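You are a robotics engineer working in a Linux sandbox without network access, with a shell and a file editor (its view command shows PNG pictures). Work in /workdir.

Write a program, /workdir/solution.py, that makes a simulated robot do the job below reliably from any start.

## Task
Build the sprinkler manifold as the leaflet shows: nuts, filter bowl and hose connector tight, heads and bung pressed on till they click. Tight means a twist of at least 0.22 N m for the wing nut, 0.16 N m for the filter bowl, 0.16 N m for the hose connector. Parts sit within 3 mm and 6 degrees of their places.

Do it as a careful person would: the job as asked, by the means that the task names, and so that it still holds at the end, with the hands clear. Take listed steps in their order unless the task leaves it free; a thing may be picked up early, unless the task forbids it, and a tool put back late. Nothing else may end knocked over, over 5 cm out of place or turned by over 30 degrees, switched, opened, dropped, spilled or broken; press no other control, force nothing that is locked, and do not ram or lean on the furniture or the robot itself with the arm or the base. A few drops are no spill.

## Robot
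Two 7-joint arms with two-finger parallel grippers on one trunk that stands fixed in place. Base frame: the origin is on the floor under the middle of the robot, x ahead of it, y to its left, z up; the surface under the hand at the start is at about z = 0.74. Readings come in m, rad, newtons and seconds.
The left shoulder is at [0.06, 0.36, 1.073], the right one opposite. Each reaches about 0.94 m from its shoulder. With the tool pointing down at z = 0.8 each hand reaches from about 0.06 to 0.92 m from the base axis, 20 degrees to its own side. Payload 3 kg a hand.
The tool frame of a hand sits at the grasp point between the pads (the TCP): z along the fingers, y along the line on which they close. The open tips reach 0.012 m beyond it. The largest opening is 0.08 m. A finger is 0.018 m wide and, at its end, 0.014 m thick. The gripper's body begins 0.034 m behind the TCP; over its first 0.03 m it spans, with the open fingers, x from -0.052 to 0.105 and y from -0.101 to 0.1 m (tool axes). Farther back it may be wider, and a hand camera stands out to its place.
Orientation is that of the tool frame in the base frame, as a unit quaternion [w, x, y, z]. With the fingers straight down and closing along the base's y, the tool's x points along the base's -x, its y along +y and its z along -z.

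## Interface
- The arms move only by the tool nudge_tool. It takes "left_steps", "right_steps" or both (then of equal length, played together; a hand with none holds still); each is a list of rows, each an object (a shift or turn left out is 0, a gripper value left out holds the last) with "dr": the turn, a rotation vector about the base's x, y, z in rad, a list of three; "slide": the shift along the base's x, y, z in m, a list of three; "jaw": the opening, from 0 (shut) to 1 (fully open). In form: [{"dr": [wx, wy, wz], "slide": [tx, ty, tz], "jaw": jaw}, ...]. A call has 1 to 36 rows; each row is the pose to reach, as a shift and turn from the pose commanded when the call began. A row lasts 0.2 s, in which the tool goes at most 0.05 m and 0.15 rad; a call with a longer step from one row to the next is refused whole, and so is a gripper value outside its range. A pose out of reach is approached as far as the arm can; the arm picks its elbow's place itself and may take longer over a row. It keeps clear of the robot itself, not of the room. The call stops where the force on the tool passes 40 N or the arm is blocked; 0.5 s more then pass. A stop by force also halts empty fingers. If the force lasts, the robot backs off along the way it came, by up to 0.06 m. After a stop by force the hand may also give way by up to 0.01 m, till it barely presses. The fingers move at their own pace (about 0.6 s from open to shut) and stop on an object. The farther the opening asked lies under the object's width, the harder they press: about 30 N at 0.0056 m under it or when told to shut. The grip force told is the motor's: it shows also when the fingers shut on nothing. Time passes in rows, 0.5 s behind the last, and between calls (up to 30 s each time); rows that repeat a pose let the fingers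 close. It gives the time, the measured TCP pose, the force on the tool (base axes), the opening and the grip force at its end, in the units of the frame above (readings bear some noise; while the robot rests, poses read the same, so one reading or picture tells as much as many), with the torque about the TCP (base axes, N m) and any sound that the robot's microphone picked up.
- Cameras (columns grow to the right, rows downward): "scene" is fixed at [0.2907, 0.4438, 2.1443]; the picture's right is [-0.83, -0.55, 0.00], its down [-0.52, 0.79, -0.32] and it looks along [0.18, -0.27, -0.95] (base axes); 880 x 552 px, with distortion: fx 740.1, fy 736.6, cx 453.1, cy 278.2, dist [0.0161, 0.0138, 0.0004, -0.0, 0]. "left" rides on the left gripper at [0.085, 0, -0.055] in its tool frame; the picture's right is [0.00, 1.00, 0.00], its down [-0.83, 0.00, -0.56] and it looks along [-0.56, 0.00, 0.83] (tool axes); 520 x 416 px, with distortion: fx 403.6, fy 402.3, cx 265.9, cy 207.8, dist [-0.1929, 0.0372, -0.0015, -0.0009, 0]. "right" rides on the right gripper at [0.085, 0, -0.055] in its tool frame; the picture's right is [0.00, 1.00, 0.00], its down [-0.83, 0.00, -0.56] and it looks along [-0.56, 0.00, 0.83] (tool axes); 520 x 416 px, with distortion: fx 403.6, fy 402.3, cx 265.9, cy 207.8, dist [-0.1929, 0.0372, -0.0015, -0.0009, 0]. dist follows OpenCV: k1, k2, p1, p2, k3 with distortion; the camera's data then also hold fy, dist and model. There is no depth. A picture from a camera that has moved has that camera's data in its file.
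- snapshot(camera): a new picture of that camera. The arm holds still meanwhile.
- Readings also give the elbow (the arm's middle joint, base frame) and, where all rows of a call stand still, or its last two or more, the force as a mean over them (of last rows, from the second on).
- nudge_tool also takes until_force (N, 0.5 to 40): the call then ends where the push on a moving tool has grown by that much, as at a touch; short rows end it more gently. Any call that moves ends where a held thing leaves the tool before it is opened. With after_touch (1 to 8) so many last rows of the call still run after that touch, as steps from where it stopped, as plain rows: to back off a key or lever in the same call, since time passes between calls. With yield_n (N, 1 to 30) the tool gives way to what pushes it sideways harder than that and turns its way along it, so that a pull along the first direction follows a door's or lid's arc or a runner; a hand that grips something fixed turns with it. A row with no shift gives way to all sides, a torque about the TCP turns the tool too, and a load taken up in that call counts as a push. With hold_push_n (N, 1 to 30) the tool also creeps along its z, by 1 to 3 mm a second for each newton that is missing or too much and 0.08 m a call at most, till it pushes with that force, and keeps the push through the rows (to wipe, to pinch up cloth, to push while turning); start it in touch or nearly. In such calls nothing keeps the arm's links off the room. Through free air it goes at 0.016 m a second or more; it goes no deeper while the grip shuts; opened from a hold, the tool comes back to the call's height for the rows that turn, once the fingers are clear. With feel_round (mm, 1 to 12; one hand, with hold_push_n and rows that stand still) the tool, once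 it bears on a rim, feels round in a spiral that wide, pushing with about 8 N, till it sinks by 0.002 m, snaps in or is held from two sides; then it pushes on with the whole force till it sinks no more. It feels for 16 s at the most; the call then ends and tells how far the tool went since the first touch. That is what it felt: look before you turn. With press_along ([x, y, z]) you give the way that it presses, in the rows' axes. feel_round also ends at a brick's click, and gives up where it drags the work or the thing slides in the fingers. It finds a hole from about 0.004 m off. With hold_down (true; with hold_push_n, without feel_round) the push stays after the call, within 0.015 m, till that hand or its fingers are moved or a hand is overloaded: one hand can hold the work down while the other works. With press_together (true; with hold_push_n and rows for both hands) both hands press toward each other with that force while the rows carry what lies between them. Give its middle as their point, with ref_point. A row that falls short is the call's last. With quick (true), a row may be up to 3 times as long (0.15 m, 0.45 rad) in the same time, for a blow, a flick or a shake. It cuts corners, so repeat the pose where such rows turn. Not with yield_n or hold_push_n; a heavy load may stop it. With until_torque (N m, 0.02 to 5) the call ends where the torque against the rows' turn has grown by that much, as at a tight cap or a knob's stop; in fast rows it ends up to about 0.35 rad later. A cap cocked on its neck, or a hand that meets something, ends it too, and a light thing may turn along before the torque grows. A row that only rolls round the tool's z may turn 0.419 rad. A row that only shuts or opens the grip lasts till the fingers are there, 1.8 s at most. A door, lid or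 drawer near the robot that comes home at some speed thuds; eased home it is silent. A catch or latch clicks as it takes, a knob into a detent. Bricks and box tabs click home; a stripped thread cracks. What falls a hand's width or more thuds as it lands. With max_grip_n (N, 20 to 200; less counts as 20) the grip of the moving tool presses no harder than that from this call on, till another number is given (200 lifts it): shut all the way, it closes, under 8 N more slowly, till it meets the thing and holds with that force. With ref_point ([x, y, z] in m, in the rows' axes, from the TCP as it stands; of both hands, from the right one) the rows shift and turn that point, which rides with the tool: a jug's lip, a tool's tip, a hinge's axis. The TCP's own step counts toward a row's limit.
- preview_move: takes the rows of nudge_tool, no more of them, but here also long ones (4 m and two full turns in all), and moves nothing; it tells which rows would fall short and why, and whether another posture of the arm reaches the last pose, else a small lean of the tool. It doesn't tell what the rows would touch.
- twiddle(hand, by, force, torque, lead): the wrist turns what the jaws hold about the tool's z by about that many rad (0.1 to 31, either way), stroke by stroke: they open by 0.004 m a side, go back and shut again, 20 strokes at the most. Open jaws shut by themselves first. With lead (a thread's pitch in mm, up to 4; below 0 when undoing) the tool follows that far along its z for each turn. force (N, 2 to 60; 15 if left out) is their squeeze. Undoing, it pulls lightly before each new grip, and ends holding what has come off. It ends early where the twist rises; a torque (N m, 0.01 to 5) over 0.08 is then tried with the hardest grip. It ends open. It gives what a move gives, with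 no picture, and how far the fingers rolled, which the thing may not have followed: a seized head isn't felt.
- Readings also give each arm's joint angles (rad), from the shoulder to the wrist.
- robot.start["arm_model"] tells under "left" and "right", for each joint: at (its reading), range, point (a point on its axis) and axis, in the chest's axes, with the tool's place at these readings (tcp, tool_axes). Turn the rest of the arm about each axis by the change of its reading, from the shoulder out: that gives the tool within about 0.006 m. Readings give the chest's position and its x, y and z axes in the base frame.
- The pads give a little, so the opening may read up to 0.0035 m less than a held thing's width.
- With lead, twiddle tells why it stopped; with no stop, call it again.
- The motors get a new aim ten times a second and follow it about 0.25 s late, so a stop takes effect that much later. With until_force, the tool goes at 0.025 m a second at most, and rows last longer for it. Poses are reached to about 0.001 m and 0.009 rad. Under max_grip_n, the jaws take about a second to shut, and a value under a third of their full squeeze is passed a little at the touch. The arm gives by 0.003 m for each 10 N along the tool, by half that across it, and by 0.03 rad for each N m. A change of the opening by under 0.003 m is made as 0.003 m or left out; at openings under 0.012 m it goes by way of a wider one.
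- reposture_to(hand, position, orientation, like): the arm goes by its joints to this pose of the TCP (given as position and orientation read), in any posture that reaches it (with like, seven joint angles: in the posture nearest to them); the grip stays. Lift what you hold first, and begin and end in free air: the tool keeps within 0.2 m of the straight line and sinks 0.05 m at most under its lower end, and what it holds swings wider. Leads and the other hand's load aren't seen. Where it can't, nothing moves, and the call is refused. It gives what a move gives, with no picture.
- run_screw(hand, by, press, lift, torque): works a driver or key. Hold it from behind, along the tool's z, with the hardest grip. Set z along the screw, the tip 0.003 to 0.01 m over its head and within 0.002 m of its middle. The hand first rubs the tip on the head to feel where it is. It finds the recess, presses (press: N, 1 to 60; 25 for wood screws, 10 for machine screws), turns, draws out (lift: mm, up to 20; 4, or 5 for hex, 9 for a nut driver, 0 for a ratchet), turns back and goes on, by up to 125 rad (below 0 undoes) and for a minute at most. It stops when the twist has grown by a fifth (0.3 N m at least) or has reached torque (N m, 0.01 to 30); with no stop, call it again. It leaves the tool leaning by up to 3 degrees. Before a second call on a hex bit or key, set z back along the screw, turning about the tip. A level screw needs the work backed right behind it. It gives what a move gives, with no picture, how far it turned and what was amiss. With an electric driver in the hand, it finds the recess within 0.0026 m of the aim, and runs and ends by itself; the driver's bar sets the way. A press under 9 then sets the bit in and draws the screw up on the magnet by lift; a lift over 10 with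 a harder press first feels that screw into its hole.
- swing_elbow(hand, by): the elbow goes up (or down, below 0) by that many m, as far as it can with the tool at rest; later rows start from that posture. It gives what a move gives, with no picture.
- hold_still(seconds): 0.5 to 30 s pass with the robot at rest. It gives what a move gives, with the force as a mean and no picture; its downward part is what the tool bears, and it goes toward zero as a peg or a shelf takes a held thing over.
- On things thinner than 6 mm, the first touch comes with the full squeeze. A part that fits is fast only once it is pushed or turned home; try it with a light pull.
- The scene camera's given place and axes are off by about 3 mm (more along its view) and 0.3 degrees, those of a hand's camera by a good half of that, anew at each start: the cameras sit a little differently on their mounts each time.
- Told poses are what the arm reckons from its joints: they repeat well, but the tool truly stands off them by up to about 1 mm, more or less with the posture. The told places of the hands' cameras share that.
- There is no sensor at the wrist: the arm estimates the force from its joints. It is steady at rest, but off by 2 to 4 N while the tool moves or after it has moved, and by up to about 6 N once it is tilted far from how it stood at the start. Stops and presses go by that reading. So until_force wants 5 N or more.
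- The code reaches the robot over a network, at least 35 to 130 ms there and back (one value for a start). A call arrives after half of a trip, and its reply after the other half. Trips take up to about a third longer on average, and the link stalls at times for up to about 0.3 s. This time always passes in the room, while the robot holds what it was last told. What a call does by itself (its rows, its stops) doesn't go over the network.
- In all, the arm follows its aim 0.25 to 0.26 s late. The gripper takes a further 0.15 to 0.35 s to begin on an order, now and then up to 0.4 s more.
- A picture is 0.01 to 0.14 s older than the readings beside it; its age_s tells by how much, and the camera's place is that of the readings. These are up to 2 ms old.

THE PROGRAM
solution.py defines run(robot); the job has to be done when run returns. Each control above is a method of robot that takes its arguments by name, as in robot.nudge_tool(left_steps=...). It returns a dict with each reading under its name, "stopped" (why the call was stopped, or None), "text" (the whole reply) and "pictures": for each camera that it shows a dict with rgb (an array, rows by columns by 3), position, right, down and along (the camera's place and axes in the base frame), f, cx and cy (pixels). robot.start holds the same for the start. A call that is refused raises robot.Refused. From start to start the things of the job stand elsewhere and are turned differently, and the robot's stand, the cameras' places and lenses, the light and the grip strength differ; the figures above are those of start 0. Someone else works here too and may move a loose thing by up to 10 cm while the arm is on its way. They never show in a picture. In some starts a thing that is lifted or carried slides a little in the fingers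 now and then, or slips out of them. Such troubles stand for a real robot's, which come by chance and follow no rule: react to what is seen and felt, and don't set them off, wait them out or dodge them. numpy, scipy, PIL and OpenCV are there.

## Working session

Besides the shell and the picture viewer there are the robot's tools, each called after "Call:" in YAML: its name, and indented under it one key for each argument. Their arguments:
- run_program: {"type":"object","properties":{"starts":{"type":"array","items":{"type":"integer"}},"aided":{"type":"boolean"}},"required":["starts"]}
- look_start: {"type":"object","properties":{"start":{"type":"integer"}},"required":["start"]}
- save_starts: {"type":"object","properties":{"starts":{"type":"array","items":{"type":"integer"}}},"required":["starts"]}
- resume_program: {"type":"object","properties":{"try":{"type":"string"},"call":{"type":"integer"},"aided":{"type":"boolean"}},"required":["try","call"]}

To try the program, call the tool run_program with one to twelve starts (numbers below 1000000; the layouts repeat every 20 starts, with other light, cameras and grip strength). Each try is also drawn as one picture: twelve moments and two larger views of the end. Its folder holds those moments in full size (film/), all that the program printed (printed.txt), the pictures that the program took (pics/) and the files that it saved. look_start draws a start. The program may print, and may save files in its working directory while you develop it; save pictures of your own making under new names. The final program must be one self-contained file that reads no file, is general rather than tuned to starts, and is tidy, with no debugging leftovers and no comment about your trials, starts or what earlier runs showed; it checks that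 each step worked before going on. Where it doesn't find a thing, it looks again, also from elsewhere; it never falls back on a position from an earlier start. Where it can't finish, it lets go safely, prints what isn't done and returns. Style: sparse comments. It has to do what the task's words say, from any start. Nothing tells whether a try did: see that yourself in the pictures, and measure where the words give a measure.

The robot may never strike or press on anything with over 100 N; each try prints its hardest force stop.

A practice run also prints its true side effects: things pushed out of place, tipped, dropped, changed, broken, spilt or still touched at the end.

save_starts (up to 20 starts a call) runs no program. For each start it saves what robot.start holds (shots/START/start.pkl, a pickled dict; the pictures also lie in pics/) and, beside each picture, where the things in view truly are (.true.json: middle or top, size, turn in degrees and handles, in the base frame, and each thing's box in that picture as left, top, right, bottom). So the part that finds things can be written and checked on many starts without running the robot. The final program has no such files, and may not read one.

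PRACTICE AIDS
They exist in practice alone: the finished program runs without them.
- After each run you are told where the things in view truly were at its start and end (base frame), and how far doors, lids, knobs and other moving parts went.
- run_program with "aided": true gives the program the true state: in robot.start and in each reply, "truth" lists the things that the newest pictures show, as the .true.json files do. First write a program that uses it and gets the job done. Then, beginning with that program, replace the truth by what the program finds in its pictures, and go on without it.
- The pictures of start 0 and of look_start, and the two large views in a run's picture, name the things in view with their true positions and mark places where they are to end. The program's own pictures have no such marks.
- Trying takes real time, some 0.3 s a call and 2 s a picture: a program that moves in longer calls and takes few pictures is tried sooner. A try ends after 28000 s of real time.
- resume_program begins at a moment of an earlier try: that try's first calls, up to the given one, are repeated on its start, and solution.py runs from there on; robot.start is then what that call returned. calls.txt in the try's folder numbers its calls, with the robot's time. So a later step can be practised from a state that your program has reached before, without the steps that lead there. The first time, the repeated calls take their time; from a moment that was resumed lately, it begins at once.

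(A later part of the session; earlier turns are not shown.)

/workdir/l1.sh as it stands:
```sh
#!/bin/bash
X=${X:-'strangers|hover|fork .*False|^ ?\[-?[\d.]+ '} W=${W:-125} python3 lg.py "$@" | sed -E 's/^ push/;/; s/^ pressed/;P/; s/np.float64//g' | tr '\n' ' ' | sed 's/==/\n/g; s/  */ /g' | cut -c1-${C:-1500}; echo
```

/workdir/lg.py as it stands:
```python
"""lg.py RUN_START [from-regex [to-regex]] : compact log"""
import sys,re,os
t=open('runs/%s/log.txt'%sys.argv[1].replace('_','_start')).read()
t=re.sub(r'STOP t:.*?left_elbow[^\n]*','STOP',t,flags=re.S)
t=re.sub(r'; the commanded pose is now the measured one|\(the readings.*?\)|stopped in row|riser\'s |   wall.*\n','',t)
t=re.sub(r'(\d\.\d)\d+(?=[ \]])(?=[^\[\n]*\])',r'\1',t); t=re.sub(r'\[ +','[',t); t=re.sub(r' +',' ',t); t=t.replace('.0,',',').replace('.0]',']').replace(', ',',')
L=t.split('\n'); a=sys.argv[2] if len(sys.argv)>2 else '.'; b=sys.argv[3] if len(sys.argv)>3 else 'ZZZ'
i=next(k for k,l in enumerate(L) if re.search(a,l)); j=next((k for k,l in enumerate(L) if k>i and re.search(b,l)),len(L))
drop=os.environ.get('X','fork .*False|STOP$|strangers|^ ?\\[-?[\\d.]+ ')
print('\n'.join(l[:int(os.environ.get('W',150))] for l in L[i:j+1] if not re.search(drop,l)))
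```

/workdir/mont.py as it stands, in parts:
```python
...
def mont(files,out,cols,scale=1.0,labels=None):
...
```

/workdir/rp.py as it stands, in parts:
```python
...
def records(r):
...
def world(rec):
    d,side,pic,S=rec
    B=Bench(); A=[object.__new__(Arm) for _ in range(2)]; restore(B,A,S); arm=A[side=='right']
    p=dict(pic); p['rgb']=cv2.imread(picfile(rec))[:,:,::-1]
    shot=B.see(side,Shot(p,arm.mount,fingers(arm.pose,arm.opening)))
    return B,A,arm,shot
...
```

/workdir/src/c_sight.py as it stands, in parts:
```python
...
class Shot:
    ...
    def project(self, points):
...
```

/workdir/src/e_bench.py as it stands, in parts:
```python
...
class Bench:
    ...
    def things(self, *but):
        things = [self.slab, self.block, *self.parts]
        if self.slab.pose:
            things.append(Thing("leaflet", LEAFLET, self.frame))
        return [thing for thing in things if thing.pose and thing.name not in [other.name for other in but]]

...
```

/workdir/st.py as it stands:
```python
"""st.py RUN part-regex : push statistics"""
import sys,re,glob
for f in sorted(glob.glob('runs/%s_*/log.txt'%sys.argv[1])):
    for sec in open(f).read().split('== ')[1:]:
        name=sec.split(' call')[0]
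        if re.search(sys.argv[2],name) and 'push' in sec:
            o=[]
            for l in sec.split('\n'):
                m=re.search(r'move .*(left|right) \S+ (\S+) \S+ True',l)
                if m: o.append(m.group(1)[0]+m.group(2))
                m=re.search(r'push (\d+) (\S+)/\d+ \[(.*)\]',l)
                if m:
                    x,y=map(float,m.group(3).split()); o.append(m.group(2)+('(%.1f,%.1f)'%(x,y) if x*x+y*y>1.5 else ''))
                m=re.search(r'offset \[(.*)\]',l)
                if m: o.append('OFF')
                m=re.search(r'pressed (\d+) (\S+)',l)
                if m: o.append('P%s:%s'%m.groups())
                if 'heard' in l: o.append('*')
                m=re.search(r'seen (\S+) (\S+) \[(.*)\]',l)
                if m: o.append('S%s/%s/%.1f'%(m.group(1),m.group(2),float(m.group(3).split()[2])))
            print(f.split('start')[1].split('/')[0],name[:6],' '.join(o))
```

Call:
run_program:
  starts: [113,114,115,116,117,118,119,120,121,122]

```text
start 113: the program ran to its end; ended at 1982 s after 857 calls; force stops 1, the hardest at 41 N; side effects: none; picture: runs/042_start113/film.png
truly, at the start (base frame, m): manifold pipe middle [0.616, 0.134, 0.775], turned -87.0 degrees; rubber grommet middle [0.672, -0.364, 0.763], turned -151.0 degrees; long riser middle [0.807, -0.196, 0.818], turned -85.0 degrees; rubber grommet middle [0.699, -0.227, 0.763], turned 72.0 degrees; short riser middle [0.793, -0.099, 0.792], turned -79.0 degrees; rubber grommet middle [0.703, -0.292, 0.763], turned 2.0 degrees; medium riser middle [0.801, -0.136, 0.808], turned -85.0 degrees; filter screen middle [0.625, 0.477, 0.779], turned 155.0 degrees; wing nut middle [0.755, 0.292, 0.759], turned -172.0 degrees;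 wing nut middle [0.578, 0.454, 0.759], turned -5.0 degrees; red sprinkler head middle [0.654, -0.103, 0.765], turned -178.0 degrees; green sprinkler head middle [0.624, -0.274, 0.765], turned -167.0 degrees; blue sprinkler head middle [0.728, -0.123, 0.765], turned -67.0 degrees; filter bowl middle [0.705, 0.386, 0.773], turned -5.0 degrees; hose connector middle [0.68, 0.319, 0.768], turned 5.0 degrees; flushing bung middle [0.745, 0.464, 0.765], turned 100.0 degrees
truly, at the end (base frame, m): manifold pipe middle [0.73, 0.091, 0.8], turned -85.0 degrees; rubber grommet middle [0.741, 0.113, 0.821], turned 128.0 degrees; long riser middle [0.741, 0.113, 0.874], turned -73.0 degrees; rubber grommet middle [0.75, 0.003, 0.821], turned 111.0 degrees; short riser middle [0.745, 0.059, 0.854], turned -18.0 degrees; rubber grommet middle [0.746, 0.059, 0.821], turned -83.0 degrees; medium riser middle [0.75, 0.003, 0.864], turned -101.0 degrees; wing nut middle [0.702, 0.136, 0.792], turned -102.0 degrees; wing nut middle [0.709, 0.045, 0.792], turned 57.0 degrees; red sprinkler head middle [0.741, 0.113, 0.938], turned -163.0 degrees; green sprinkler head middle [0.745, 0.059, 0.898], turned 57.0 degrees; blue sprinkler head middle [0.75, 0.003, 0.918], turned -68.0 degrees; filter bowl middle [0.735, 0.173, 0.845], turned 51.0 degrees; hose connector middle [0.73, 0.231, 0.833], turned 105.0 degrees; flushing bung middle [0.754, -0.046, 0.822], turned 161.0 degrees
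the bung is not where it was
the red head is not right down
the red head is not right down

start 114: the program ran to its end; ended at 1811 s after 814 calls; force stops 0; side effects: none; picture: runs/042_start114/film.png
truly, at the start (base frame, m): manifold pipe middle [0.653, 0.045, 0.775], turned 87.0 degrees; rubber grommet middle [0.602, -0.326, 0.763], turned 68.0 degrees; long riser middle [0.831, -0.253, 0.818], turned -91.0 degrees; rubber grommet middle [0.658, -0.322, 0.763], turned -89.0 degrees; short riser middle [0.879, -0.382, 0.792], turned 113.0 degrees; rubber grommet middle [0.657, -0.379, 0.763], turned -60.0 degrees; medium riser middle [0.833, -0.193, 0.808], turned -91.0 degrees; filter screen middle [0.622, 0.339, 0.779], turned -46.0 degrees; wing nut middle [0.656, 0.426, 0.759], turned -3.0 degrees; wing nut middle [0.697, 0.248, 0.759], turned -79.0 degrees; red sprinkler head middle [0.688, -0.263, 0.765], turned 86.0 degrees; green sprinkler head middle [0.676, -0.193, 0.765], turned -70.0 degrees; blue sprinkler head middle [0.607, -0.163, 0.765], turned 168.0 degrees; filter bowl middle [0.65, 0.267, 0.773], turned 179.0 degrees; hose connector middle [0.813, 0.293, 0.768], turned 168.0 degrees; flushing bung middle [0.878, 0.408, 0.765], turned -51.0 degrees
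truly, at the end (base frame, m): manifold pipe middle [0.79, 0.043, 0.8], turned -91.0 degrees; rubber grommet middle [0.803, 0.063, 0.821], turned -9.0 degrees; long riser middle [0.803, 0.063, 0.874], turned -121.0 degrees; rubber grommet middle [0.801, -0.046, 0.821], turned 158.0 degrees; short riser middle [0.802, 0.009, 0.854], turned 142.0 degrees; rubber grommet middle [0.802, 0.009, 0.821], turned -173.0 degrees; medium riser middle [0.802, -0.047, 0.864], turned -106.0 degrees; wing nut middle [0.767, 0.09, 0.792], turned -125.0 degrees; wing nut middle [0.765, -0.002, 0.792], turned 68.0 degrees; red sprinkler head middle [0.803, 0.063, 0.938], turned 12.0 degrees; green sprinkler head middle [0.802, 0.009, 0.898], turned -175.0 degrees; blue sprinkler head middle [0.802, -0.047, 0.918], turned -43.0 degrees; filter bowl middle [0.804, 0.123, 0.845], turned -112.0 degrees; flushing bung middle [0.8, -0.097, 0.822], turned -66.0 degrees
the left wing nut slipped out of the hand

start 115: the program ran to its end; ended at 2623 s after 1394 calls; force stops 1, the hardest at 53 N; side effects: none; picture: runs/042_start115/film.png
truly, at the start (base frame, m): manifold pipe middle [0.649, 0.114, 0.775], turned -90.0 degrees; rubber grommet middle [0.769, -0.312, 0.763], turned -70.0 degrees; long riser middle [0.83, -0.181, 0.818], turned -90.0 degrees; rubber grommet middle [0.617, -0.309, 0.763], turned -91.0 degrees; short riser middle [0.598, -0.163, 0.792], turned 93.0 degrees; rubber grommet middle [0.843, -0.298, 0.763], turned 22.0 degrees; medium riser middle [0.83, -0.121, 0.808], turned -90.0 degrees; filter screen middle [0.722, 0.489, 0.779], turned -109.0 degrees; wing nut middle [0.718, 0.141, 0.759], turned -97.0 degrees; wing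 nut middle [0.649, 0.465, 0.759], turned -55.0 degrees; red sprinkler head middle [0.919, -0.275, 0.765], turned -13.0 degrees; green sprinkler head middle [0.779, -0.086, 0.765], turned 92.0 degrees; blue sprinkler head middle [0.607, -0.261, 0.765], turned 79.0 degrees; filter bowl middle [0.782, 0.481, 0.773], turned 19.0 degrees; hose connector middle [0.793, 0.355, 0.768], turned -41.0 degrees; flushing bung middle [0.668, 0.521, 0.765], turned 147.0 degrees
truly, at the end (base frame, m): manifold pipe middle [0.784, 0.112, 0.8], turned -90.0 degrees; rubber grommet middle [0.797, 0.079, 0.821], turned -127.0 degrees; long riser middle [0.671, -0.006, 0.812], turned -75.0 degrees; rubber grommet middle [0.797, 0.023, 0.821], turned -145.0 degrees; short riser middle [0.797, 0.078, 0.854], turned 120.0 degrees; rubber grommet middle [0.797, 0.133, 0.823], turned -45.0 degrees; medium riser middle [0.797, 0.024, 0.864], turned -120.0 degrees; wing nut middle [0.76, 0.16, 0.792], turned 59.0 degrees; wing nut middle [0.76, 0.068, 0.792], turned -124.0 degrees; red sprinkler head middle [0.919, -0.275, 0.765], turned -13.0 degrees; green sprinkler head middle [0.779, -0.086, 0.765], turned 92.0 degrees; filter bowl middle [0.797, 0.193, 0.845], turned 83.0 degrees; hose connector middle [0.798, 0.251, 0.833], turned 152.0 degrees; flushing bung middle [0.796, -0.027, 0.822], turned -138.0 degrees
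the fingers did not find the right wing nut's wings
the filter bowl is not where it was
the bung is not where it was
the bung is not where it was
the bung is not where it was
the bung is not where it was
the bung is not where it was
the bung is not where it was
the bung is not where it was
the long riser's grommet is not where it was
the long riser does not go in
the long riser does not go in
the long riser does not go in
the long riser does not go in
the long riser does not go in
the long riser does not go in
the long riser does not go in
the long riser does not go in
Not done: long riser, green head, blue head, red head

start 116: the program ran to its end; ended at 1735 s after 790 calls; force stops 0; side effects: none; picture: runs/042_start116/film.png
truly, at the start (base frame, m): manifold pipe middle [0.521, 0.153, 0.775], turned -86.0 degrees; rubber grommet middle [0.614, -0.057, 0.763], turned -81.0 degrees; long riser middle [0.721, -0.129, 0.818], turned -86.0 degrees; rubber grommet middle [0.68, -0.284, 0.763], turned 81.0 degrees; short riser middle [0.514, -0.129, 0.792], turned 146.0 degrees; rubber grommet middle [0.502, -0.183, 0.763], turned 54.0 degrees; medium riser middle [0.718, -0.069, 0.808], turned -86.0 degrees; filter screen middle [0.723, 0.535, 0.779], turned -73.0 degrees; wing nut middle [0.674, 0.583, 0.759], turned 37.0 degrees; wing nut middle [0.591, 0.402, 0.759], turned 150.0 degrees; red sprinkler head middle [0.635, -0.234, 0.765], turned -139.0 degrees; green sprinkler head middle [0.759, -0.26, 0.765], turned 171.0 degrees; blue sprinkler head middle [0.799, -0.211, 0.765], turned -137.0 degrees; filter bowl middle [0.471, 0.512, 0.773], turned -44.0 degrees; hose connector middle [0.669, 0.386, 0.768], turned 138.0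 degrees; flushing bung middle [0.512, 0.413, 0.765], turned -100.0 degrees
truly, at the end (base frame, m): manifold pipe middle [0.655, 0.163, 0.8], turned -86.0 degrees; rubber grommet middle [0.673, 0.075, 0.821], turned -113.0 degrees; long riser middle [0.666, 0.185, 0.874], turned 2.0 degrees; rubber grommet middle [0.666, 0.185, 0.821], turned -5.0 degrees; short riser middle [0.67, 0.129, 0.854], turned -179.0 degrees; rubber grommet middle [0.669, 0.129, 0.821], turned 83.0 degrees; medium riser middle [0.673, 0.074, 0.864], turned -90.0 degrees; wing nut middle [0.634, 0.116, 0.792], turned 63.0 degrees; wing nut middle [0.628, 0.207, 0.792], turned 74.0 degrees; red sprinkler head middle [0.666, 0.185, 0.938], turned 100.0 degrees; green sprinkler head middle [0.67, 0.129, 0.898], turned -158.0 degrees; blue sprinkler head middle [0.673, 0.074, 0.918], turned -122.0 degrees; filter bowl middle [0.662, 0.244, 0.845], turned -14.0 degrees; hose connector middle [0.658, 0.302, 0.833], turned -29.0 degrees; flushing bung middle [0.676, 0.025, 0.822], turned -131.0 degrees
the medium riser does not go in

start 117: the program ran to its end; ended at 2187 s after 983 calls; force stops 1, the hardest at 40 N; side effects: none; picture: runs/042_start117/film.png
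truly, at the start (base frame, m): manifold pipe middle [0.671, -0.072, 0.775], turned -95.0 degrees; rubber grommet middle [0.7, -0.281, 0.763], turned -119.0 degrees; long riser middle [0.825, -0.382, 0.818], turned -95.0 degrees; rubber grommet middle [0.753, -0.357, 0.763], turned 178.0 degrees; short riser middle [0.863, -0.498, 0.792], turned -27.0 degrees; rubber grommet middle [0.647, -0.357, 0.763], turned -116.0 degrees; medium riser middle [0.831, -0.322, 0.808], turned -95.0 degrees; filter screen middle [0.811, 0.12, 0.779], turned 47.0 degrees; wing nut middle [0.717, 0.141, 0.759], turned -65.0 degrees; wing nut middle [0.67, 0.157, 0.759], turned 123.0 degrees; red sprinkler head middle [0.623, -0.517, 0.765], turned 22.0 degrees; green sprinkler head middle [0.763, -0.516, 0.765], turned 148.0 degrees; blue sprinkler head middle [0.695, -0.388, 0.765], turned 74.0 degrees; filter bowl middle [0.847, 0.32, 0.773], turned 7.0 degrees; hose connector middle [0.782, 0.334, 0.768], turned -46.0 degrees; flushing bung middle [0.664, 0.246, 0.765], turned 78.0 degrees
truly, at the end (base frame, m): manifold pipe middle [0.804, -0.085, 0.8], turned -95.0 degrees; rubber grommet middle [0.82, -0.065, 0.821], turned 131.0 degrees; long riser middle [0.82, -0.065, 0.874], turned -81.0 degrees; rubber grommet middle [0.814, -0.12, 0.821], turned -152.0 degrees; short riser middle [0.814, -0.119, 0.854], turned 0.0 degrees; rubber grommet middle [0.809, -0.175, 0.821], turned -68.0 degrees; medium riser middle [0.809, -0.174, 0.864], turned -124.0 degrees; wing nut middle [0.778, -0.127, 0.792], turned 68.0 degrees; wing nut middle [0.786, -0.035, 0.792], turned -30.0 degrees; red sprinkler head middle [0.82, -0.065, 0.938], turned -142.0 degrees; green sprinkler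 head middle [0.814, -0.119, 0.898], turned 178.0 degrees; blue sprinkler head middle [0.809, -0.174, 0.918], turned 90.0 degrees; filter bowl middle [0.824, -0.005, 0.845], turned 121.0 degrees; hose connector middle [0.83, 0.052, 0.833], turned 61.0 degrees; flushing bung middle [0.804, -0.224, 0.822], turned 109.0 degrees
the left wing nut is not where it was
the blue head is not right down
the blue head is not right down
the blue head is not right down
the blue head is not right down

start 118: the program ran to its end; ended at 2087 s after 942 calls; force stops 1, the hardest at 64 N; side effects: none; picture: runs/042_start118/film.png
truly, at the start (base frame, m): manifold pipe middle [0.574, 0.127, 0.775], turned 96.0 degrees; rubber grommet middle [0.685, -0.122, 0.763], turned -17.0 degrees; long riser middle [0.767, -0.186, 0.818], turned -88.0 degrees; rubber grommet middle [0.618, -0.154, 0.763], turned -137.0 degrees; short riser middle [0.778, -0.285, 0.792], turned -100.0 degrees; rubber grommet middle [0.549, -0.194, 0.763], turned 171.0 degrees; medium riser middle [0.765, -0.126, 0.808], turned -88.0 degrees; filter screen middle [0.72, 0.423, 0.779], turned -114.0 degrees; wing nut middle [0.706, 0.337, 0.759], turned -98.0 degrees; wing nut middle [0.548, 0.352, 0.759], turned -178.0 degrees; red sprinkler head middle [0.803, -0.329, 0.765], turned 42.0 degrees; green sprinkler head middle [0.841, -0.263, 0.765], turned 85.0 degrees; blue sprinkler head middle [0.571, -0.335, 0.765], turned -93.0 degrees; filter bowl middle [0.582, 0.443, 0.773], turned 14.0 degrees; hose connector middle [0.716, 0.491, 0.768], turned -168.0 degrees; flushing bung middle [0.798, 0.507, 0.765], turned 62.0 degrees
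truly, at the end (base frame, m): manifold pipe middle [0.708, 0.106, 0.8], turned -88.0 degrees; rubber grommet middle [0.72, 0.128, 0.821], turned -17.0 degrees; long riser middle [0.721, 0.128, 0.874], turned -15.0 degrees; rubber grommet middle [0.723, 0.072, 0.821], turned -126.0 degrees; short riser middle [0.723, 0.072, 0.854], turned -45.0 degrees; rubber grommet middle [0.725, 0.018, 0.821], turned 158.0 degrees; medium riser middle [0.725, 0.018, 0.864], turned -105.0 degrees; wing nut middle [0.686, 0.061, 0.792], turned 66.0 degrees; wing nut middle [0.682, 0.153, 0.792], turned -95.0 degrees; green sprinkler head middle [0.723, 0.072, 0.898], turned 115.0 degrees; blue sprinkler head middle [0.725, 0.018, 0.918], turned -139.0 degrees; filter bowl middle [0.718, 0.187, 0.845], turned -71.0 degrees; flushing bung middle [0.726, -0.032, 0.822], turned 17.0 degrees
the fingers did not find the right wing nut's wings
the short riser's grommet is not right down
the short riser does not go in

start 119: the program ran to its end; ended at 1931 s after 818 calls; force stops 0; side effects: none; picture: runs/042_start119/film.png
truly, at the start (base frame, m): manifold pipe middle [0.519, 0.035, 0.775], turned -89.0 degrees; rubber grommet middle [0.556, -0.373, 0.763], turned -95.0 degrees; long riser middle [0.708, -0.255, 0.818], turned -89.0 degrees; rubber grommet middle [0.643, -0.329, 0.763], turned -172.0 degrees; short riser middle [0.645, -0.244, 0.792], turned -155.0 degrees; rubber grommet middle [0.554, -0.17, 0.763], turned -151.0 degrees; medium riser middle [0.707, -0.195, 0.808], turned -89.0 degrees; filter screen middle [0.482, 0.365, 0.779], turned -28.0 degrees; wing nut middle [0.733, 0.44, 0.759], turned 17.0 degrees; wing nut middle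 [0.493, 0.3, 0.759], turned 164.0 degrees; red sprinkler head middle [0.735, -0.384, 0.765], turned -174.0 degrees; green sprinkler head middle [0.504, -0.347, 0.765], turned 74.0 degrees; blue sprinkler head middle [0.495, -0.186, 0.765], turned 176.0 degrees; filter bowl middle [0.622, 0.327, 0.773], turned -143.0 degrees; hose connector middle [0.62, 0.421, 0.768], turned 86.0 degrees; flushing bung middle [0.525, 0.246, 0.765], turned 5.0 degrees
truly, at the end (base frame, m): manifold pipe middle [0.654, 0.038, 0.8], turned -89.0 degrees; rubber grommet middle [0.669, -0.051, 0.821], turned -58.0 degrees; long riser middle [0.666, 0.06, 0.874], turned -75.0 degrees; rubber grommet middle [0.666, 0.06, 0.821], turned -179.0 degrees; short riser middle [0.668, 0.004, 0.854], turned -156.0 degrees; rubber grommet middle [0.668, 0.004, 0.821], turned -142.0 degrees; medium riser middle [0.669, -0.051, 0.864], turned -104.0 degrees; wing nut middle [0.628, 0.084, 0.792], turned -104.0 degrees; wing nut middle [0.631, -0.008, 0.792], turned 63.0 degrees; red sprinkler head middle [0.666, 0.06, 0.938], turned -144.0 degrees; green sprinkler head middle [0.668, 0.004, 0.898], turned 119.0 degrees; blue sprinkler head middle [0.669, -0.051, 0.918], turned -169.0 degrees; filter bowl middle [0.664, 0.119, 0.845], turned 60.0 degrees; hose connector middle [0.663, 0.177, 0.833], turned -179.0 degrees; flushing bung middle [0.67, -0.101, 0.822], turned -12.0 degrees
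the medium riser's grommet is not in the grip (0.0 mm)
the medium riser's grommet is not where it was
the blue head is not right down

start 120: the program ran to its end; ended at 1837 s after 794 calls; force stops 0; side effects: none; picture: runs/042_start120/film.png
truly, at the start (base frame, m): manifold pipe middle [0.53, 0.013, 0.775], turned -96.0 degrees; rubber grommet middle [0.487, -0.171, 0.763], turned 161.0 degrees; long riser middle [0.679, -0.3, 0.818], turned -96.0 degrees; rubber grommet middle [0.53, -0.242, 0.763], turned -159.0 degrees; short riser middle [0.745, -0.403, 0.762], turned 50.0 degrees; rubber grommet middle [0.451, -0.335, 0.763], turned -150.0 degrees; medium riser middle [0.686, -0.24, 0.808], turned -96.0 degrees; filter screen middle [0.518, 0.237, 0.779], turned 4.0 degrees; wing nut middle [0.564, 0.304, 0.759], turned -125.0 degrees; wing nut middle [0.555, 0.368, 0.759], turned -53.0 degrees; red sprinkler head middle [0.598, -0.25, 0.765], turned -165.0 degrees; green sprinkler head middle [0.541, -0.177, 0.765], turned 154.0 degrees; blue sprinkler head middle [0.584, -0.091, 0.765], turned -14.0 degrees; filter bowl middle [0.687, 0.37, 0.773], turned -179.0 degrees; hose connector middle [0.754, 0.35, 0.768], turned 78.0 degrees; flushing bung middle [0.842, 0.352, 0.765], turned 54.0 degrees
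truly, at the end (base frame, m): manifold pipe middle [0.665, -0.002, 0.8], turned -96.0 degrees; rubber grommet middle [0.668, -0.092, 0.821], turned 142.0 degrees; long riser middle [0.681, 0.016, 0.874], turned -69.0 degrees; rubber grommet middle [0.674, -0.038, 0.821], turned -158.0 degrees; short riser middle [0.675, -0.038, 0.854], turned 44.0 degrees; rubber grommet middle [0.68, 0.017, 0.821], turned -47.0 degrees; medium riser middle [0.668, -0.092, 0.864], turned -105.0 degrees; wing nut middle [0.636, -0.044, 0.792], turned -121.0 degrees; wing nut middle [0.646, 0.047, 0.792], turned -118.0 degrees; red sprinkler head middle [0.681, 0.016, 0.938], turned -150.0 degrees; green sprinkler head middle [0.675, -0.038, 0.898], turned 168.0 degrees; blue sprinkler head middle [0.668, -0.092, 0.918], turned -28.0 degrees; filter bowl middle [0.686, 0.077, 0.845], turned 62.0 degrees; hose connector middle [0.693, 0.134, 0.833], turned 16.0 degrees; flushing bung middle [0.662, -0.142, 0.822], turned 9.0 degrees
the green head is not right down

start 121: the program ran to its end; ended at 1823 s after 770 calls; force stops 0; side effects: none; picture: runs/042_start121/film.png
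truly, at the start (base frame, m): manifold pipe middle [0.636, 0.055, 0.775], turned -95.0 degrees; rubber grommet middle [0.635, -0.311, 0.763], turned 27.0 degrees; long riser middle [0.794, -0.252, 0.818], turned -95.0 degrees; rubber grommet middle [0.721, -0.339, 0.763], turned 71.0 degrees; short riser middle [0.653, -0.361, 0.792], turned -56.0 degrees; rubber grommet middle [0.589, -0.358, 0.763], turned -22.0 degrees; medium riser middle [0.798, -0.193, 0.808], turned -95.0 degrees; filter screen middle [0.698, 0.373, 0.779], turned -52.0 degrees; wing nut middle [0.708, 0.322, 0.759], turned 70.0 degrees; wing nut middle [0.852, 0.427, 0.759], turned 63.0 degrees; red sprinkler head middle [0.571, -0.157, 0.765], turned 77.0 degrees; green sprinkler head middle [0.571, -0.235, 0.765], turned 148.0 degrees; blue sprinkler head middle [0.569, -0.294, 0.765], turned 141.0 degrees; filter bowl middle [0.811, 0.358, 0.773], turned -37.0 degrees; hose connector middle [0.788, 0.299, 0.768], turned -2.0 degrees; flushing bung middle [0.634, 0.248, 0.765], turned 3.0 degrees
truly, at the end (base frame, m): manifold pipe middle [0.77, 0.044, 0.8], turned -95.0 degrees; rubber grommet middle [0.78, 0.009, 0.821], turned -38.0 degrees; long riser middle [0.785, 0.065, 0.874], turned -138.0 degrees; rubber grommet middle [0.785, 0.065, 0.821], turned 82.0 degrees; short riser middle [0.78, 0.01, 0.854], turned -163.0 degrees; rubber grommet middle [0.776, -0.045, 0.821], turned -8.0 degrees; medium riser middle [0.776, -0.045, 0.864], turned -108.0 degrees; wing nut middle [0.75, 0.093, 0.792], turned -108.0 degrees; wing nut middle [0.743, 0.002, 0.792], turned 67.0 degrees; red sprinkler head middle [0.785, 0.065, 0.939], turned 106.0 degrees; green sprinkler head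 middle [0.78, 0.01, 0.898], turned 148.0 degrees; blue sprinkler head middle [0.776, -0.045, 0.918], turned -99.0 degrees; filter bowl middle [0.789, 0.124, 0.845], turned -178.0 degrees; hose connector middle [0.794, 0.182, 0.833], turned 108.0 degrees; flushing bung middle [0.771, -0.095, 0.822], turned -117.0 degrees

start 122: the program ran to its end; ended at 946 s after 403 calls; force stops 0; side effects: none; picture: runs/042_start122/film.png
truly, at the start (base frame, m): manifold pipe middle [0.477, 0.055, 0.775], turned 93.0 degrees; rubber grommet middle [0.561, -0.08, 0.763], turned 93.0 degrees; long riser middle [0.704, -0.174, 0.818], turned -85.0 degrees; rubber grommet middle [0.702, -0.297, 0.763], turned -38.0 degrees; short riser middle [0.653, -0.174, 0.792], turned 69.0 degrees; rubber grommet middle [0.504, -0.322, 0.763], turned -56.0 degrees; medium riser middle [0.699, -0.115, 0.808], turned -85.0 degrees; filter screen middle [0.443, 0.311, 0.779], turned 134.0 degrees; wing nut middle [0.55, 0.091, 0.759], turned -51.0 degrees; wing nut middle [0.551, 0.377, 0.759], turned -63.0 degrees; red sprinkler head middle [0.624, -0.315, 0.765], turned -86.0 degrees; green sprinkler head middle [0.55, -0.272, 0.765], turned 177.0 degrees; blue sprinkler head middle [0.604, -0.123, 0.765], turned -85.0 degrees; filter bowl middle [0.726, 0.503, 0.773], turned 41.0 degrees; hose connector middle [0.621, 0.368, 0.768], turned -128.0 degrees; flushing bung middle [0.535, 0.472, 0.765], turned 100.0 degrees
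truly, at the end (base frame, m): manifold pipe middle [0.63, 0.114, 0.8], turned -85.0 degrees; rubber grommet middle [0.561, -0.08, 0.763], turned 93.0 degrees; long riser middle [0.704, -0.174, 0.818], turned -85.0 degrees; rubber grommet middle [0.702, -0.297, 0.763], turned -38.0 degrees; short riser middle [0.653, -0.174, 0.792], turned 69.0 degrees; rubber grommet middle [0.504, -0.322, 0.763], turned -56.0 degrees; medium riser middle [0.699, -0.115, 0.808], turned -85.0 degrees; filter screen middle [0.636, 0.196, 0.84], turned 120.0 degrees; wing nut middle [0.603, 0.159, 0.792], turned -98.0 degrees; wing nut middle [0.611, 0.067, 0.792], turned -108.0 degrees; red sprinkler head middle [0.624, -0.315, 0.765], turned -86.0 degrees; green sprinkler head middle [0.55, -0.272, 0.765], turned 177.0 degrees; blue sprinkler head middle [0.604, -0.123, 0.765], turned -85.0 degrees; filter bowl middle [0.46, 0.399, 0.784], turned -89.0 degrees; hose connector middle [0.621, 0.368, 0.768], turned -128.0 degrees; flushing bung middle [0.535, 0.472, 0.765], turned 100.0 degrees
there is no room to handle the filter bowl
there is no room to handle the filter bowl
there is no room to handle the filter bowl
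there is no room to handle the filter bowl
there is no room to handle the filter bowl
there is no room to handle the filter bowl
there is no room to handle the filter bowl
there is no room to handle the filter bowl
Not done: filter bowl, bung, hose connector, short riser's grommet, medium riser's grommet, long riser's grommet, short riser, medium riser, long riser, green head, blue head, red head
```

```bash
cd /workdir; C=1500 ./l1.sh 042_122 '== filter bowl' 'END'; C=2200 ./l1.sh 042_115 '== filter bowl' '== hose'; C=2200 ./l1.sh 042_115 "== long riser's" '== short riser c';  C=1500 ./l1.sh 042_115 "== long riser c" 'END'
```

```text
 filter bowl call 326 t 722.5 cpu 51 [329][331] inspect filter bowl [(0.83,90,-139,[-377,120,21])] move filter bowl left 41/-10 5/-10 3.48 False 90 [337] picked 0.56 41.8 [-0.8 -0.2 -0.4] set down True 0.35 [344][346] inspect filter bowl [(0.74,90,5,[-38,-108,21])] move filter bowl right 5/-30 30/52 2.64 False 8 [353] picked 0.27 41.8 [-0.0 0.3 -0.1] set down True 3.8 untwist right [1.5 1.2 -0.6 1.1 -0.3 0.1 1.3] [362][364] inspect filter bowl [(0.79,180,0,[-298,-156,32])] strained !! there is no room to handle the filter bowl call 364 [367][369] inspect filter bowl [(0.81,180,0,[-298,-156,32])] strained !! there is no room to handle the filter bowl call 369 [372][374] inspect filter bowl [(0.81,180,0,[-298,-156,32])] strained !! there is no room to handle the filter bowl call 374 [377][379] inspect filter bowl [(0.82,180,0,[-298,-156,32])] strained !! there is no room to handle the filter bowl call 379 [382][384] inspect filter bowl [(0.81,180,0,[-298,-156,32])] strained !! there is no room to handle the filter bowl call 384 [387][389] inspect filter bowl [(0.81,180,0,[-298,-156,32])] strained !! there is no room to handle the filter bowl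 call 389 [392][394] inspect filter bowl [(0.82,180,0,[-298,-156,32])] strained !! there is no room to handle the filter bowl call 394 [397][399] inspect filter bowl [(0.81,180,0,[-298,-156,32])] strained !! there is no room to handle the filter bowl call 399 untwist left [-1.0 -0.1 1. 2.5 0.0 0.8 -0.6] END 403 945.9 


 filter bowl call 329 t 703.1 cpu 49 [332][334] inspect filter bowl [(0.79,90,-161,[-367,-15,21])] move filter bowl left 19/0 0/0 3.7 False 90 [340] picked 0.47 41.8 [-0.0 -0.0 -0.2] set down True 0.43 [347][349] inspect filter bowl [(0.49,90,0,[-56,-108,21]),(0.45,90,0,[-30,-108,21])] !! the filter bowl is not where it was call 349 [353][355][358][360] survey: missing [] weak [] [362][365] inspect filter bowl [(0.76,90,-180,[-57,-112,21])] move filter bowl right 0/45 120/-41 4.18 False 4 [372] picked 0.56 41.8 [0.1 0.0 0.1 ] untwist right [1.1 1.1 -0.5 1.3 -0.4 0.3 1.4] set down True -0.97 [381][383] inspect filter bowl [(0.82,0,0,[59,-127,32])] move filter bowl left -30/-10 -60/-10 7.72 True 0 [390] picked 0.58 42.3 [0.5 -0.2 -0.1] [392] hold 0.6 [-0.0 -0.2 -0] 0.59 [0.7 -0.1 -1.1] -0.34 [0.8 0.8] ; 7 3.9/10 [-0.2 0.2] [398] seen 0.74 0.87 [0.0 0.0 5.6] -0.45 0.0 screw left {'pitch': 10} 60.0 -90.0 [401] turned 750.0 False 0.07 [1. 0.4 0.1] 42.3 turned 900.0 False 0.01 [-0.8 -0.7 0.8] 42.1 turned 1050.0 False 0.11 [-1.4 -2.6 -0.7] 42.1 turned 1078.19 True -0.08 [0.8 -0.9 -0.5] 42.3 turned 1079.24 True -0.17 [1.2 1.1 -0.9] 42.7 [446] seen 0.69 0.95 [-0.0 -0.0 -0.3] -0.45 0.0 
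 bung call 446 t 1008.9 cpu 63 [449][451] inspect bung [] !! the bung is not where it was call 451 [455][457][460][462] survey: missing [] weak [] [465][467] inspect bung [] !! the bung is not where it was call 467 [471][473][476][478] survey: missing [] weak [] [481][483] inspect bung [] !! the bung is not where it was call 483 [487][489][492][494] survey: missing [] weak [] [497][499] inspect bung [] !! the bung is not where it was call 499 [503][505][508][510] survey: missing [] weak [] [513][515] inspect bung [] !! the bung is not where it was call 515 [519][521][524][526] survey: missing [] weak [] [529][531] inspect bung [] !! the bung is not where it was call 531 [535][537][540][542] survey: missing [] weak [('bung',0.61)] [545][547] inspect bung [] !! the bung is not where it was call 547 [551][553][556][558] survey: missing [] weak [('bung',0.59)] [561][563] inspect bung [(0.62,0,0,[-407,-129,13])] move bung left -105/10 -30/10 6.75 True 0 [569] picked 0.6 27.4 [0.0 0. -0.3] [571] hold 0.63 [-0.4 -0.1 -0.2] 0.64 [-1.0 -0.1 -0] -0.53 [0.4 0.7] ; 7 12.4/14 [0.8 -0.5] ; 13 12.4/14 [0.9 -0.4] heard snap 1287.0 ; 20 13.6/14 [0.7 -0.4] [579] seen 0.73 0.45 [-0.0 0.0 0.4] -0.42 0.0 
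 hose connector call 579 t 1289.7 cpu 108 



 long riser call 814 t 1832.2 cpu 123 [817][819] inspect long riser [(0.83,0,0,[295,35,66]),(0.83,0,0,[295,35,66])] move long riser right -45/30 30/30 5.68 True 0 [825] picked 0.81 13.0 [-0.7 0.4 0.7] [827] hold 0.78 [0.4 -0.0 0] 0.78 [0.2 -0.0 0.4] -0.4 [0.8 0.8] ; 7 1.8/18 [0.3 0] [832] hold 0.78 [0.2 -0.2 -0] 0.78 [-0.2 -0.1 0.5] -0.57 [0.8 0.8] offset [-1 0] ; 7 1.5/18 [0.6 0.1] [837] hold 0.8 [-0.9 0.4 0.5] 0.8 [-1.1 0.3 0.7 ] -1.04 [0.8 0.8] offset [1 0] ; 7 1.5/18 [0.0 0] [842] hold 0.79 [-1.0 -0.2 0.5] 0.79 [-0.5 -0.2 -0] -0.36 [0.8 0.8] offset [-2 0] ; 7 -1.5/18 [0.1 0.4] [847] hold 0.79 [0.2 -0.2 -0.1] 0.8 [0.2 -0.1 -0.1] 0.34 [0.8 0.8] offset [2 0] ; 7 -0.4/18 [-0.2 0.2] [852] hold 0.8 [0.6 0.2 -0.3] 0.8 [0.3 0.2 -0] 0.14 [0.8 0.8] offset [-0.5 0.9] ; 7 0.8/18 [0.1 -0.2] [857] hold 0.78 [-0.8 -0.0 0.4] 0.78 [-0.5 -0.0 0] -0.37 [0.8 0.8] offset [0.5 -0.9] ; 7 -1.3/18 [-0.3 0.5] [862] hold 0.79 [0.1 -0.3 -0] 0.79 [0.2 -0.2 -0.2] 0.22 [0.8 0.8] offset [1. 0.9] ; 7 1.1/18 [0.0 -0.6] [867] hold 0.79 [0.2 0.3 -0] 0.79 [-0.0 0.3 0.1] -0.09 [0.8 0.8] offset [-1. -0.9] ; 7 -1.3/18 [0.4 -0.2] [872] hold 0.79 [-0.2 -0.1 0.1] 0.78 [-0.1 -0.1 -0] -0.06 [0.8 0.8] offset [-3 0] ; 7 -1.1/18 [-0.4 -0.6] [877] hold 0.78 [0.2 0.0 -0.1] 0.78 [0.3 0.0 -0.2] 0.17 [0.8 0.8] offset [3 0] ; 7 -0.8/18 [-0.2 -0.2] !! the long riser does not go in call 881 set down True -0.27 [889][892] inspect long riser [(0.81,0,0,[-119,-153,60])] move long riser left -15/0 -15/0 8.44 True 0 [898] picked 0.
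Traceback (most recent call last):
  File "/workdir/lg.py", line 8, in <module>
    i=next(k for k,l in enumerate(L) if re.search(a,l)); j=next((k for k,l in enumerate(L) if k>i and re.search(b,l)),len(L))
StopIteration
```

```bash
cd /workdir; python3 st.py 042 'riser$' | cut -c1-250; python3 st.py 042 'grommet$' | cut -c1-220
```

```text
113 short  r30/10 4.8 6.1 18.9(0.3,1.4) S0.8/0.88/0.4
113 medium r30/0 4.0 6.3 19.1 S0.75/0.91/-0.0
113 long r r30/10 0.9 OFF 0.9 OFF 3.7 6.3 19.2 S0.75/0.89/0.4
114 short  r30/10 2.0 5.2 19.0 S0.77/0.84/0.1
114 medium r30/10 4.3 7.5 19.1 S0.76/0.9/0.4
114 long r r30/20 1.7 OFF 1.8(1.0,0.8) OFF 1.4 OFF 0.0 OFF 0.4 OFF 0.4 OFF 2.8 5.1 10.8(0.2,1.5) 19.2(0.6,2.9) OFF 9.7 18.8 S0.76/0.81/-0.6
115 short  l-15/0 3.6 19.2 S0.82/0.89/0.6
115 medium r30/10 4.3 19.0 S0.79/0.96/1.1
115 long r r30/30 1.8 OFF 1.5 OFF 1.5 OFF -1.5 OFF -0.4 OFF 0.8 OFF -1.3 OFF 1.1 OFF -1.3 OFF -1.1 OFF -0.8 l-15/0 1.4 OFF -0.5 OFF -0.4 OFF -1.5 OFF -1.2 OFF 2.0 OFF -1.0 OFF -1.1 OFF 1.5 OFF -1.5 OFF -1.8 l-30/0 1.7 OFF -1.4 OFF 0.2 OFF -1.2 OFF -1
116 short  l-15/0 5.2 10.7 18.9 S0.76/0.63/0.9
116 medium r30/0 0.9 OFF 1.1 OFF 1.4 OFF 0.2 OFF 1.7 OFF 0.9 OFF 1.8 OFF 1.1 OFF 1.2 OFF 0.4 OFF 0.5 r45/0 3.4 18.9 S0.75/0.87/0.2
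116 long r r45/10 2.2 3.8 18.9 S0.81/0.77/-0.2
117 short  r15/10 1.6 OFF 0.9 OFF 2.8 5.3 19.1 S0.8/0.9/0.3
117 medium r15/0 3.3 5.9 18.9 S0.73/0.93/0.9
117 long r r15/10 3.6 8.0 18.6 S0.78/0.92/0.8
118 short  r30/0 1.3 OFF 0.4 OFF 0.2 OFF -0.7 OFF -0.8 OFF 0.6 OFF 1.0 OFF -0.7 OFF 1.6 OFF -0.8 OFF -0.9 l-30/0 2.2 3.9 7.9 19.5 S0.77/0.88/0.2
118 medium r30/0 4.3 6.2 18.8 S0.79/0.82/0.2
118 long r r30/10 2.1 4.5 19.6 S0.82/0.8/0.1
119 short  r30/0 4.2 19.2 S0.73/0.86/0.2
119 medium r30/0 3.3 18.1 S0.71/0.95/0.9
119 long r r30/0 2.2 4.7 12.6 19.3(2.2,0.6) S0.74/0.94/2.0 P13:-0.86 S0.71/0.92/0.4
120 short  l-120/55 4.2 5.1 18.9 S0.76/0.75/-0.9
120 medium r30/0 3.5 5.5 19.0 S0.71/0.97/1.1
120 long r r30/0 1.7 OFF 2.8 5.1 19.1 S0.72/0.91/0.7
121 short  r30/10 3.7 6.4 19.0 S0.71/0.99/-0.3
121 medium r30/0 5.9 18.7 S0.68/0.99/0.5
121 long r r30/20 3.4 5.2 18.9 S0.7/0.94/0.2
113 short  r30/10 3.2 4.8 7.5 14.1(1.0,0.9) S0.85/0.74/0.3
113 medium r45/0 4.1 5.5(0.8,1.1) 8.0(1.1,1.0) 9.2(1.0,1.2) S0.84/0.82/5.2 P13:4.39 P20:3.59 P27:1.29 P34:-0.71 S0.9/0.86/-0.0
113 long r r60/10 5.8 13.9 S0.83/0.85/-0.4
114 short  r30/10 3.8 6.3 13.9(1.0,0.7) S0.86/0.82/-0.2
114 medium r45/10 3.7 5.9(0.7,1.0) 13.7(1.3,0.6) S0.85/0.81/-0.0
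114 long r r45/20 5.3 12.6 S0.85/0.84/0.5
115 short  r30/20 3.5 7.5 13.9 S0.88/0.83/-0.0
115 medium r60/20 5.5 8.3 14.0 S0.82/0.77/-0.2
115 long r r30/30 r30/30 3.7 4.0 6.1 8.4 S0.77/0.99/5.8 P13:5.5 P20:4.6 P27:2.2 P34:1.8 S0.88/0.84/1.2
116 short  l-30/0 4.0 10.1 14.3 S0.9/0.84/0.1
116 medium l-45/0 3.1 6.6 14.8(1.1,-0.9) S0.75/0.85/0.9
116 long r r60/10 2.9 5.5 13.6(1.5,0.8) S0.76/0.84/1.8 P13:0.59 S0.81/0.84/0.5
117 short  r30/0 4.1 6.8 14.2(1.8,0.2) S0.71/0.84/1.4 P13:1.08 P20:1.28 P27:0.58 S0.76/0.83/2.4 P13:2.32 P20:0.62 S0.86/0.84/0.6
117 medium r45/0 3.7 8.6 13.7(1.3,-0.3) S0.84/0.84/-0.1
117 long r r45/10 3.1 5.9 7.6 14.6(2.1,2.1) S0.73/0.9/4.6 P13:3.46 P20:1.36 P27:1.26 P34:-0.04 S0.84/0.84/0.3
118 short  l-30/0 1.9 OFF 1.8 OFF 1.4 OFF 0.5 OFF 0.6 OFF 4.0 6.2 13.9(2.1,-0.9) S0.75/0.84/6.0 P13:4.64 P20:3.44 P27:0.54 S0.78/0.85/2.4 P13:0.87 P20:0.47 S0.78/0.85/2.1 S0.81/1.0/3.2 S0.79/0.98/2.5 P13:0.36 S0.78/0.84/
118 medium l-45/0 3.2 5.6 14.8(1.4,-0.6) S0.77/0.85/4.0 P13:2.52 P20:2.32 P27:0.72 P34:0.82 S0.79/0.85/2.8 P13:1.88 P20:1.48 P27:-0.52 S0.9/0.84/0.2
118 long r l-60/0 3.6 5.8 14.7(2.2,0.3) S0.84/0.81/0.3
119 short  l-30/0 4.0 13.5 S0.9/0.85/0.5
119 medium r45/0 r45/-10 1.6 OFF 3.7 5.7 15.0(2.0,1.3) S0.63/0.86/6.3 P13:3.8 P20:1.4 P27:-0.3 S0.83/0.84/0.8
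119 long r r-45/-10 3.6 5.5 14.8(2.3,0.8) S0.75/0.87/4.2 P13:1.77 P20:1.57 P27:-0.13 S0.74/0.82/3.2 P13:1.77 P20:0.97 P27:-0.13 S0.73/0.86/1.5
120 short  l-45/0 4.4(0.9,-0.9) 8.1 14.0(1.0,-0.8) S0.91/0.83/-0.0
120 medium l-60/0 3.8 8.0 14.0(1.1,-0.7) S0.87/0.86/-0.2
120 long r l45/10 3.7 5.7 8.6 15.4(1.0,-1.1) S0.82/0.81/-0.3
121 short  r30/10 7.9 13.9 S0.88/0.81/-0.5
121 medium r45/0 5.9 14.2(0.9,0.9) S0.83/0.83/-0.1
121 long r r60/20 3.4 5.7(1.4,0.1) 7.8(1.2,0.4) 14.3(1.2,0.3) S0.81/0.77/-0.1
```

```bash
cd /workdir; C=2500 X='strangers|hover|hold' ./l1.sh 042_118 "== short g" '== long g'; C=2500 X='strangers|hover' ./l1.sh 042_115 "== long g" '== short r'; cat raw.py ov.py
```

```text
 short grommet call 582 t 1381.0 cpu 70 [585][587] inspect short grommet [(0.9,0,0,[258,-112,11])] move short grommet left -45/0 -30/0 8.71 True 0 [593] picked 0.78 17.4 [0.0 0.0 1] ; 7 1.9/13 [0.8 -0.5] offset [-1 0] ; 7 1.8/13 [0.8 0.1] offset [1 0] ; 7 1.4/13 [-0.2 -0.6] offset [-2 0] ; 7 0.5/13 [0.3 -0.5 ] offset [2 0] ; 7 0.6/13 [-0.4 -0.3] offset [-0.5 0.9] ; 7 4.0/13 [0.7 -0.6] ; 13 6.2/13 [0.7 -0.2] ; 20 13.9/13 [2.0 -0.8] [628] seen 0.75 0.84 [0.3 0.4 6] 2.28 0.0 ;P 13 4.64 ;P 20 3.44 ;P 27 0.54 [636] seen 0.78 0.85 [0.0 0.3 2.3] 2.29 0.0 ;P 13 0.87 ;P 20 0.47 [642] seen 0.78 0.85 [0.1 0.3 2.1] 2.3 0.0 !! the short grommet is not right down call 642 [645] seen 0.81 1.0 [0.0 -0.3 3.1] 2.28 0.0 [647] seen 0.79 0.98 [0.1 -0.2 2.5] 2.26 0.0 ;P 13 0.36 [652] seen 0.78 0.84 [0.2 0.3 1.6] 2.25 0.0 ;P 13 0.54 [657] seen 0.76 0.85 [0.2 0.3 1.4] 2.27 0.0 
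 medium grommet call 657 t 1514.2 cpu 77 [659][661] inspect medium grommet [(0.88,0,0,[295,-183,11])] move medium grommet left -45/0 -45/0 8.66 True 0 [667] picked 0.78 17.4 [-0.2 -0.1 -0] ; 7 3.2/13 [0.5 -0.7] ; 13 5.6/13 [0.8 -0.6] ; 20 14.8/13 [1.3 -0.5] [677] seen 0.77 0.85 [0.1 0.0 4] 2.18 0.0 ;P 13 2.52 ;P 20 2.32 ;P 27 0.72 ;P 34 0.82 [686] track 0.66 [0.3 -1.2 -0.1] -0.05 seen 0.79 0.85 [0.0 -0.2 2.8] 2.13 0.0 ;P 13 1.88 ;P 20 1.48 ;P 27 -0.52 [693] seen 0.9 0.84 [0.1 -0.2 0.2 ] 2.15 0.0 
 long grommet call 693 t 1599.9 cpu 80 


 long grommet call 737 t 1661.2 cpu 118 [740][742] inspect long grommet [(0.88,0,0,[411,49,11])] move long grommet right 75/30 30/30 4.11 True 0 !! the long grommet is not where it was call 744 [747][749] inspect long grommet [(0.92,0,0,[422,-1,11])] move long grommet right 75/30 30/30 4.11 True 0 [755] picked 0.66 16.7 [0.0 0.3 -0.2] [757] hold 0.74 [0.1 -0.2 0] 0.75 [0.1 -0.2 0.1] 0.32 [0.9 0.7] ; 7 3.7/13 [0.3 0.3] ; 13 4.0/13 [0.2 0.2] ; 20 6.1/13 [0.1 0.4] ; 27 8.4/13 [0.3 0.9] [766] seen 0.77 0.99 [-0.1 0.2 5.8] -0.11 0.0 ;P 13 5.5 ;P 20 4.6 ;P 27 2.2 ;P 34 1.8 [775] track 0.69 [-0.2 -1.5 -0.3] -0.22 seen 0.88 0.84 [0.2 0.1 1.2] -0.33 0.0 
 short riser call 775 t 1753.8 cpu 120 

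"""raw.py cols scale RUN_START:calls ... : raw pictures"""
from rp import *
ims=[];lab=[]
for a in sys.argv[3:]:
    r,c=a.split(':'); R=records(r.replace('_','_start'))
    for k in c.split(','):
        im=cv2.imread(R[int(k)][3]['file'])[::-1,::-1]; ims.append((255*(im/255.)**float(os.environ.get('G',0.75))).astype(np.uint8)); lab.append(r[4:]+':'+k)
mont(ims,'v/a.png',int(sys.argv[1]),float(sys.argv[2]),lab)
"""ov.py cols scale RUN_START:calls ... : overlays of the believed state (env T=thing name, K=crop)"""
from rp import *
ims=[];lab=[]
for a in sys.argv[3:]:
    r,c=a.split(':'); R=records(r.replace('_','_start'))
    for k in c.split(','):
        B,A,arm,shot=world(R[int(k)])
        things=[t for t in B.things(*arm.load) if t.name!='leaflet']+arm.load
        things.sort(key=lambda t:t.name!=os.environ.get('T'))
        K=int(os.environ.get('K',0))
        ims.append(overlay(shot,things,scale=round(200/K) if K else 2,crop=K or None,gamma=0.75)); lab.append(r[4:]+':'+k)
mont(ims,'v/a.png',int(sys.argv[1]),float(sys.argv[2]),lab)
```

```bash
cd /workdir; cat > cr.py <<'E'
"""cr.py cols half 'thing' RUN_START:calls ... : enlarged raw crops round a thing (a word without ':' sets the thing)"""
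from rp import *
ims=[];lab=[];h=int(sys.argv[2])
for a in sys.argv[3:]:
    if ':' not in a: name=a; continue
    r,c=a.split(':'); R=records(r.replace('_','_start'))
    for k in c.split(','):
        B,A,arm,shot=world(R[int(k)])
        t=next(t for t in arm.load+B.things() if t.name==name); x,y=shot.project(t.centre).astype(int)+200
        im=cv2.copyMakeBorder(shot.rgb[:,:,::-1],200,200,200,200,cv2.BORDER_CONSTANT)[y-h:y+h,x-h:x+h][::-1,::-1]
        S=int(os.environ.get('S',300))
        ims.append(cv2.resize((255*(im/255.)**float(os.environ.get('G',0.55))).astype(np.uint8),(S,S),interpolation=cv2.INTER_CUBIC)); lab.append(r[4:]+':'+k)
mont(ims,'v/a.png',int(sys.argv[1]),1,lab)
E
./py cr.py 5 75 "short riser's grommet" 042_118:595,628,636,647,657 "medium riser's grommet" 042_118:677,693 "long riser's grommet" 042_115:766,775,827
```

```text
(no output)
```

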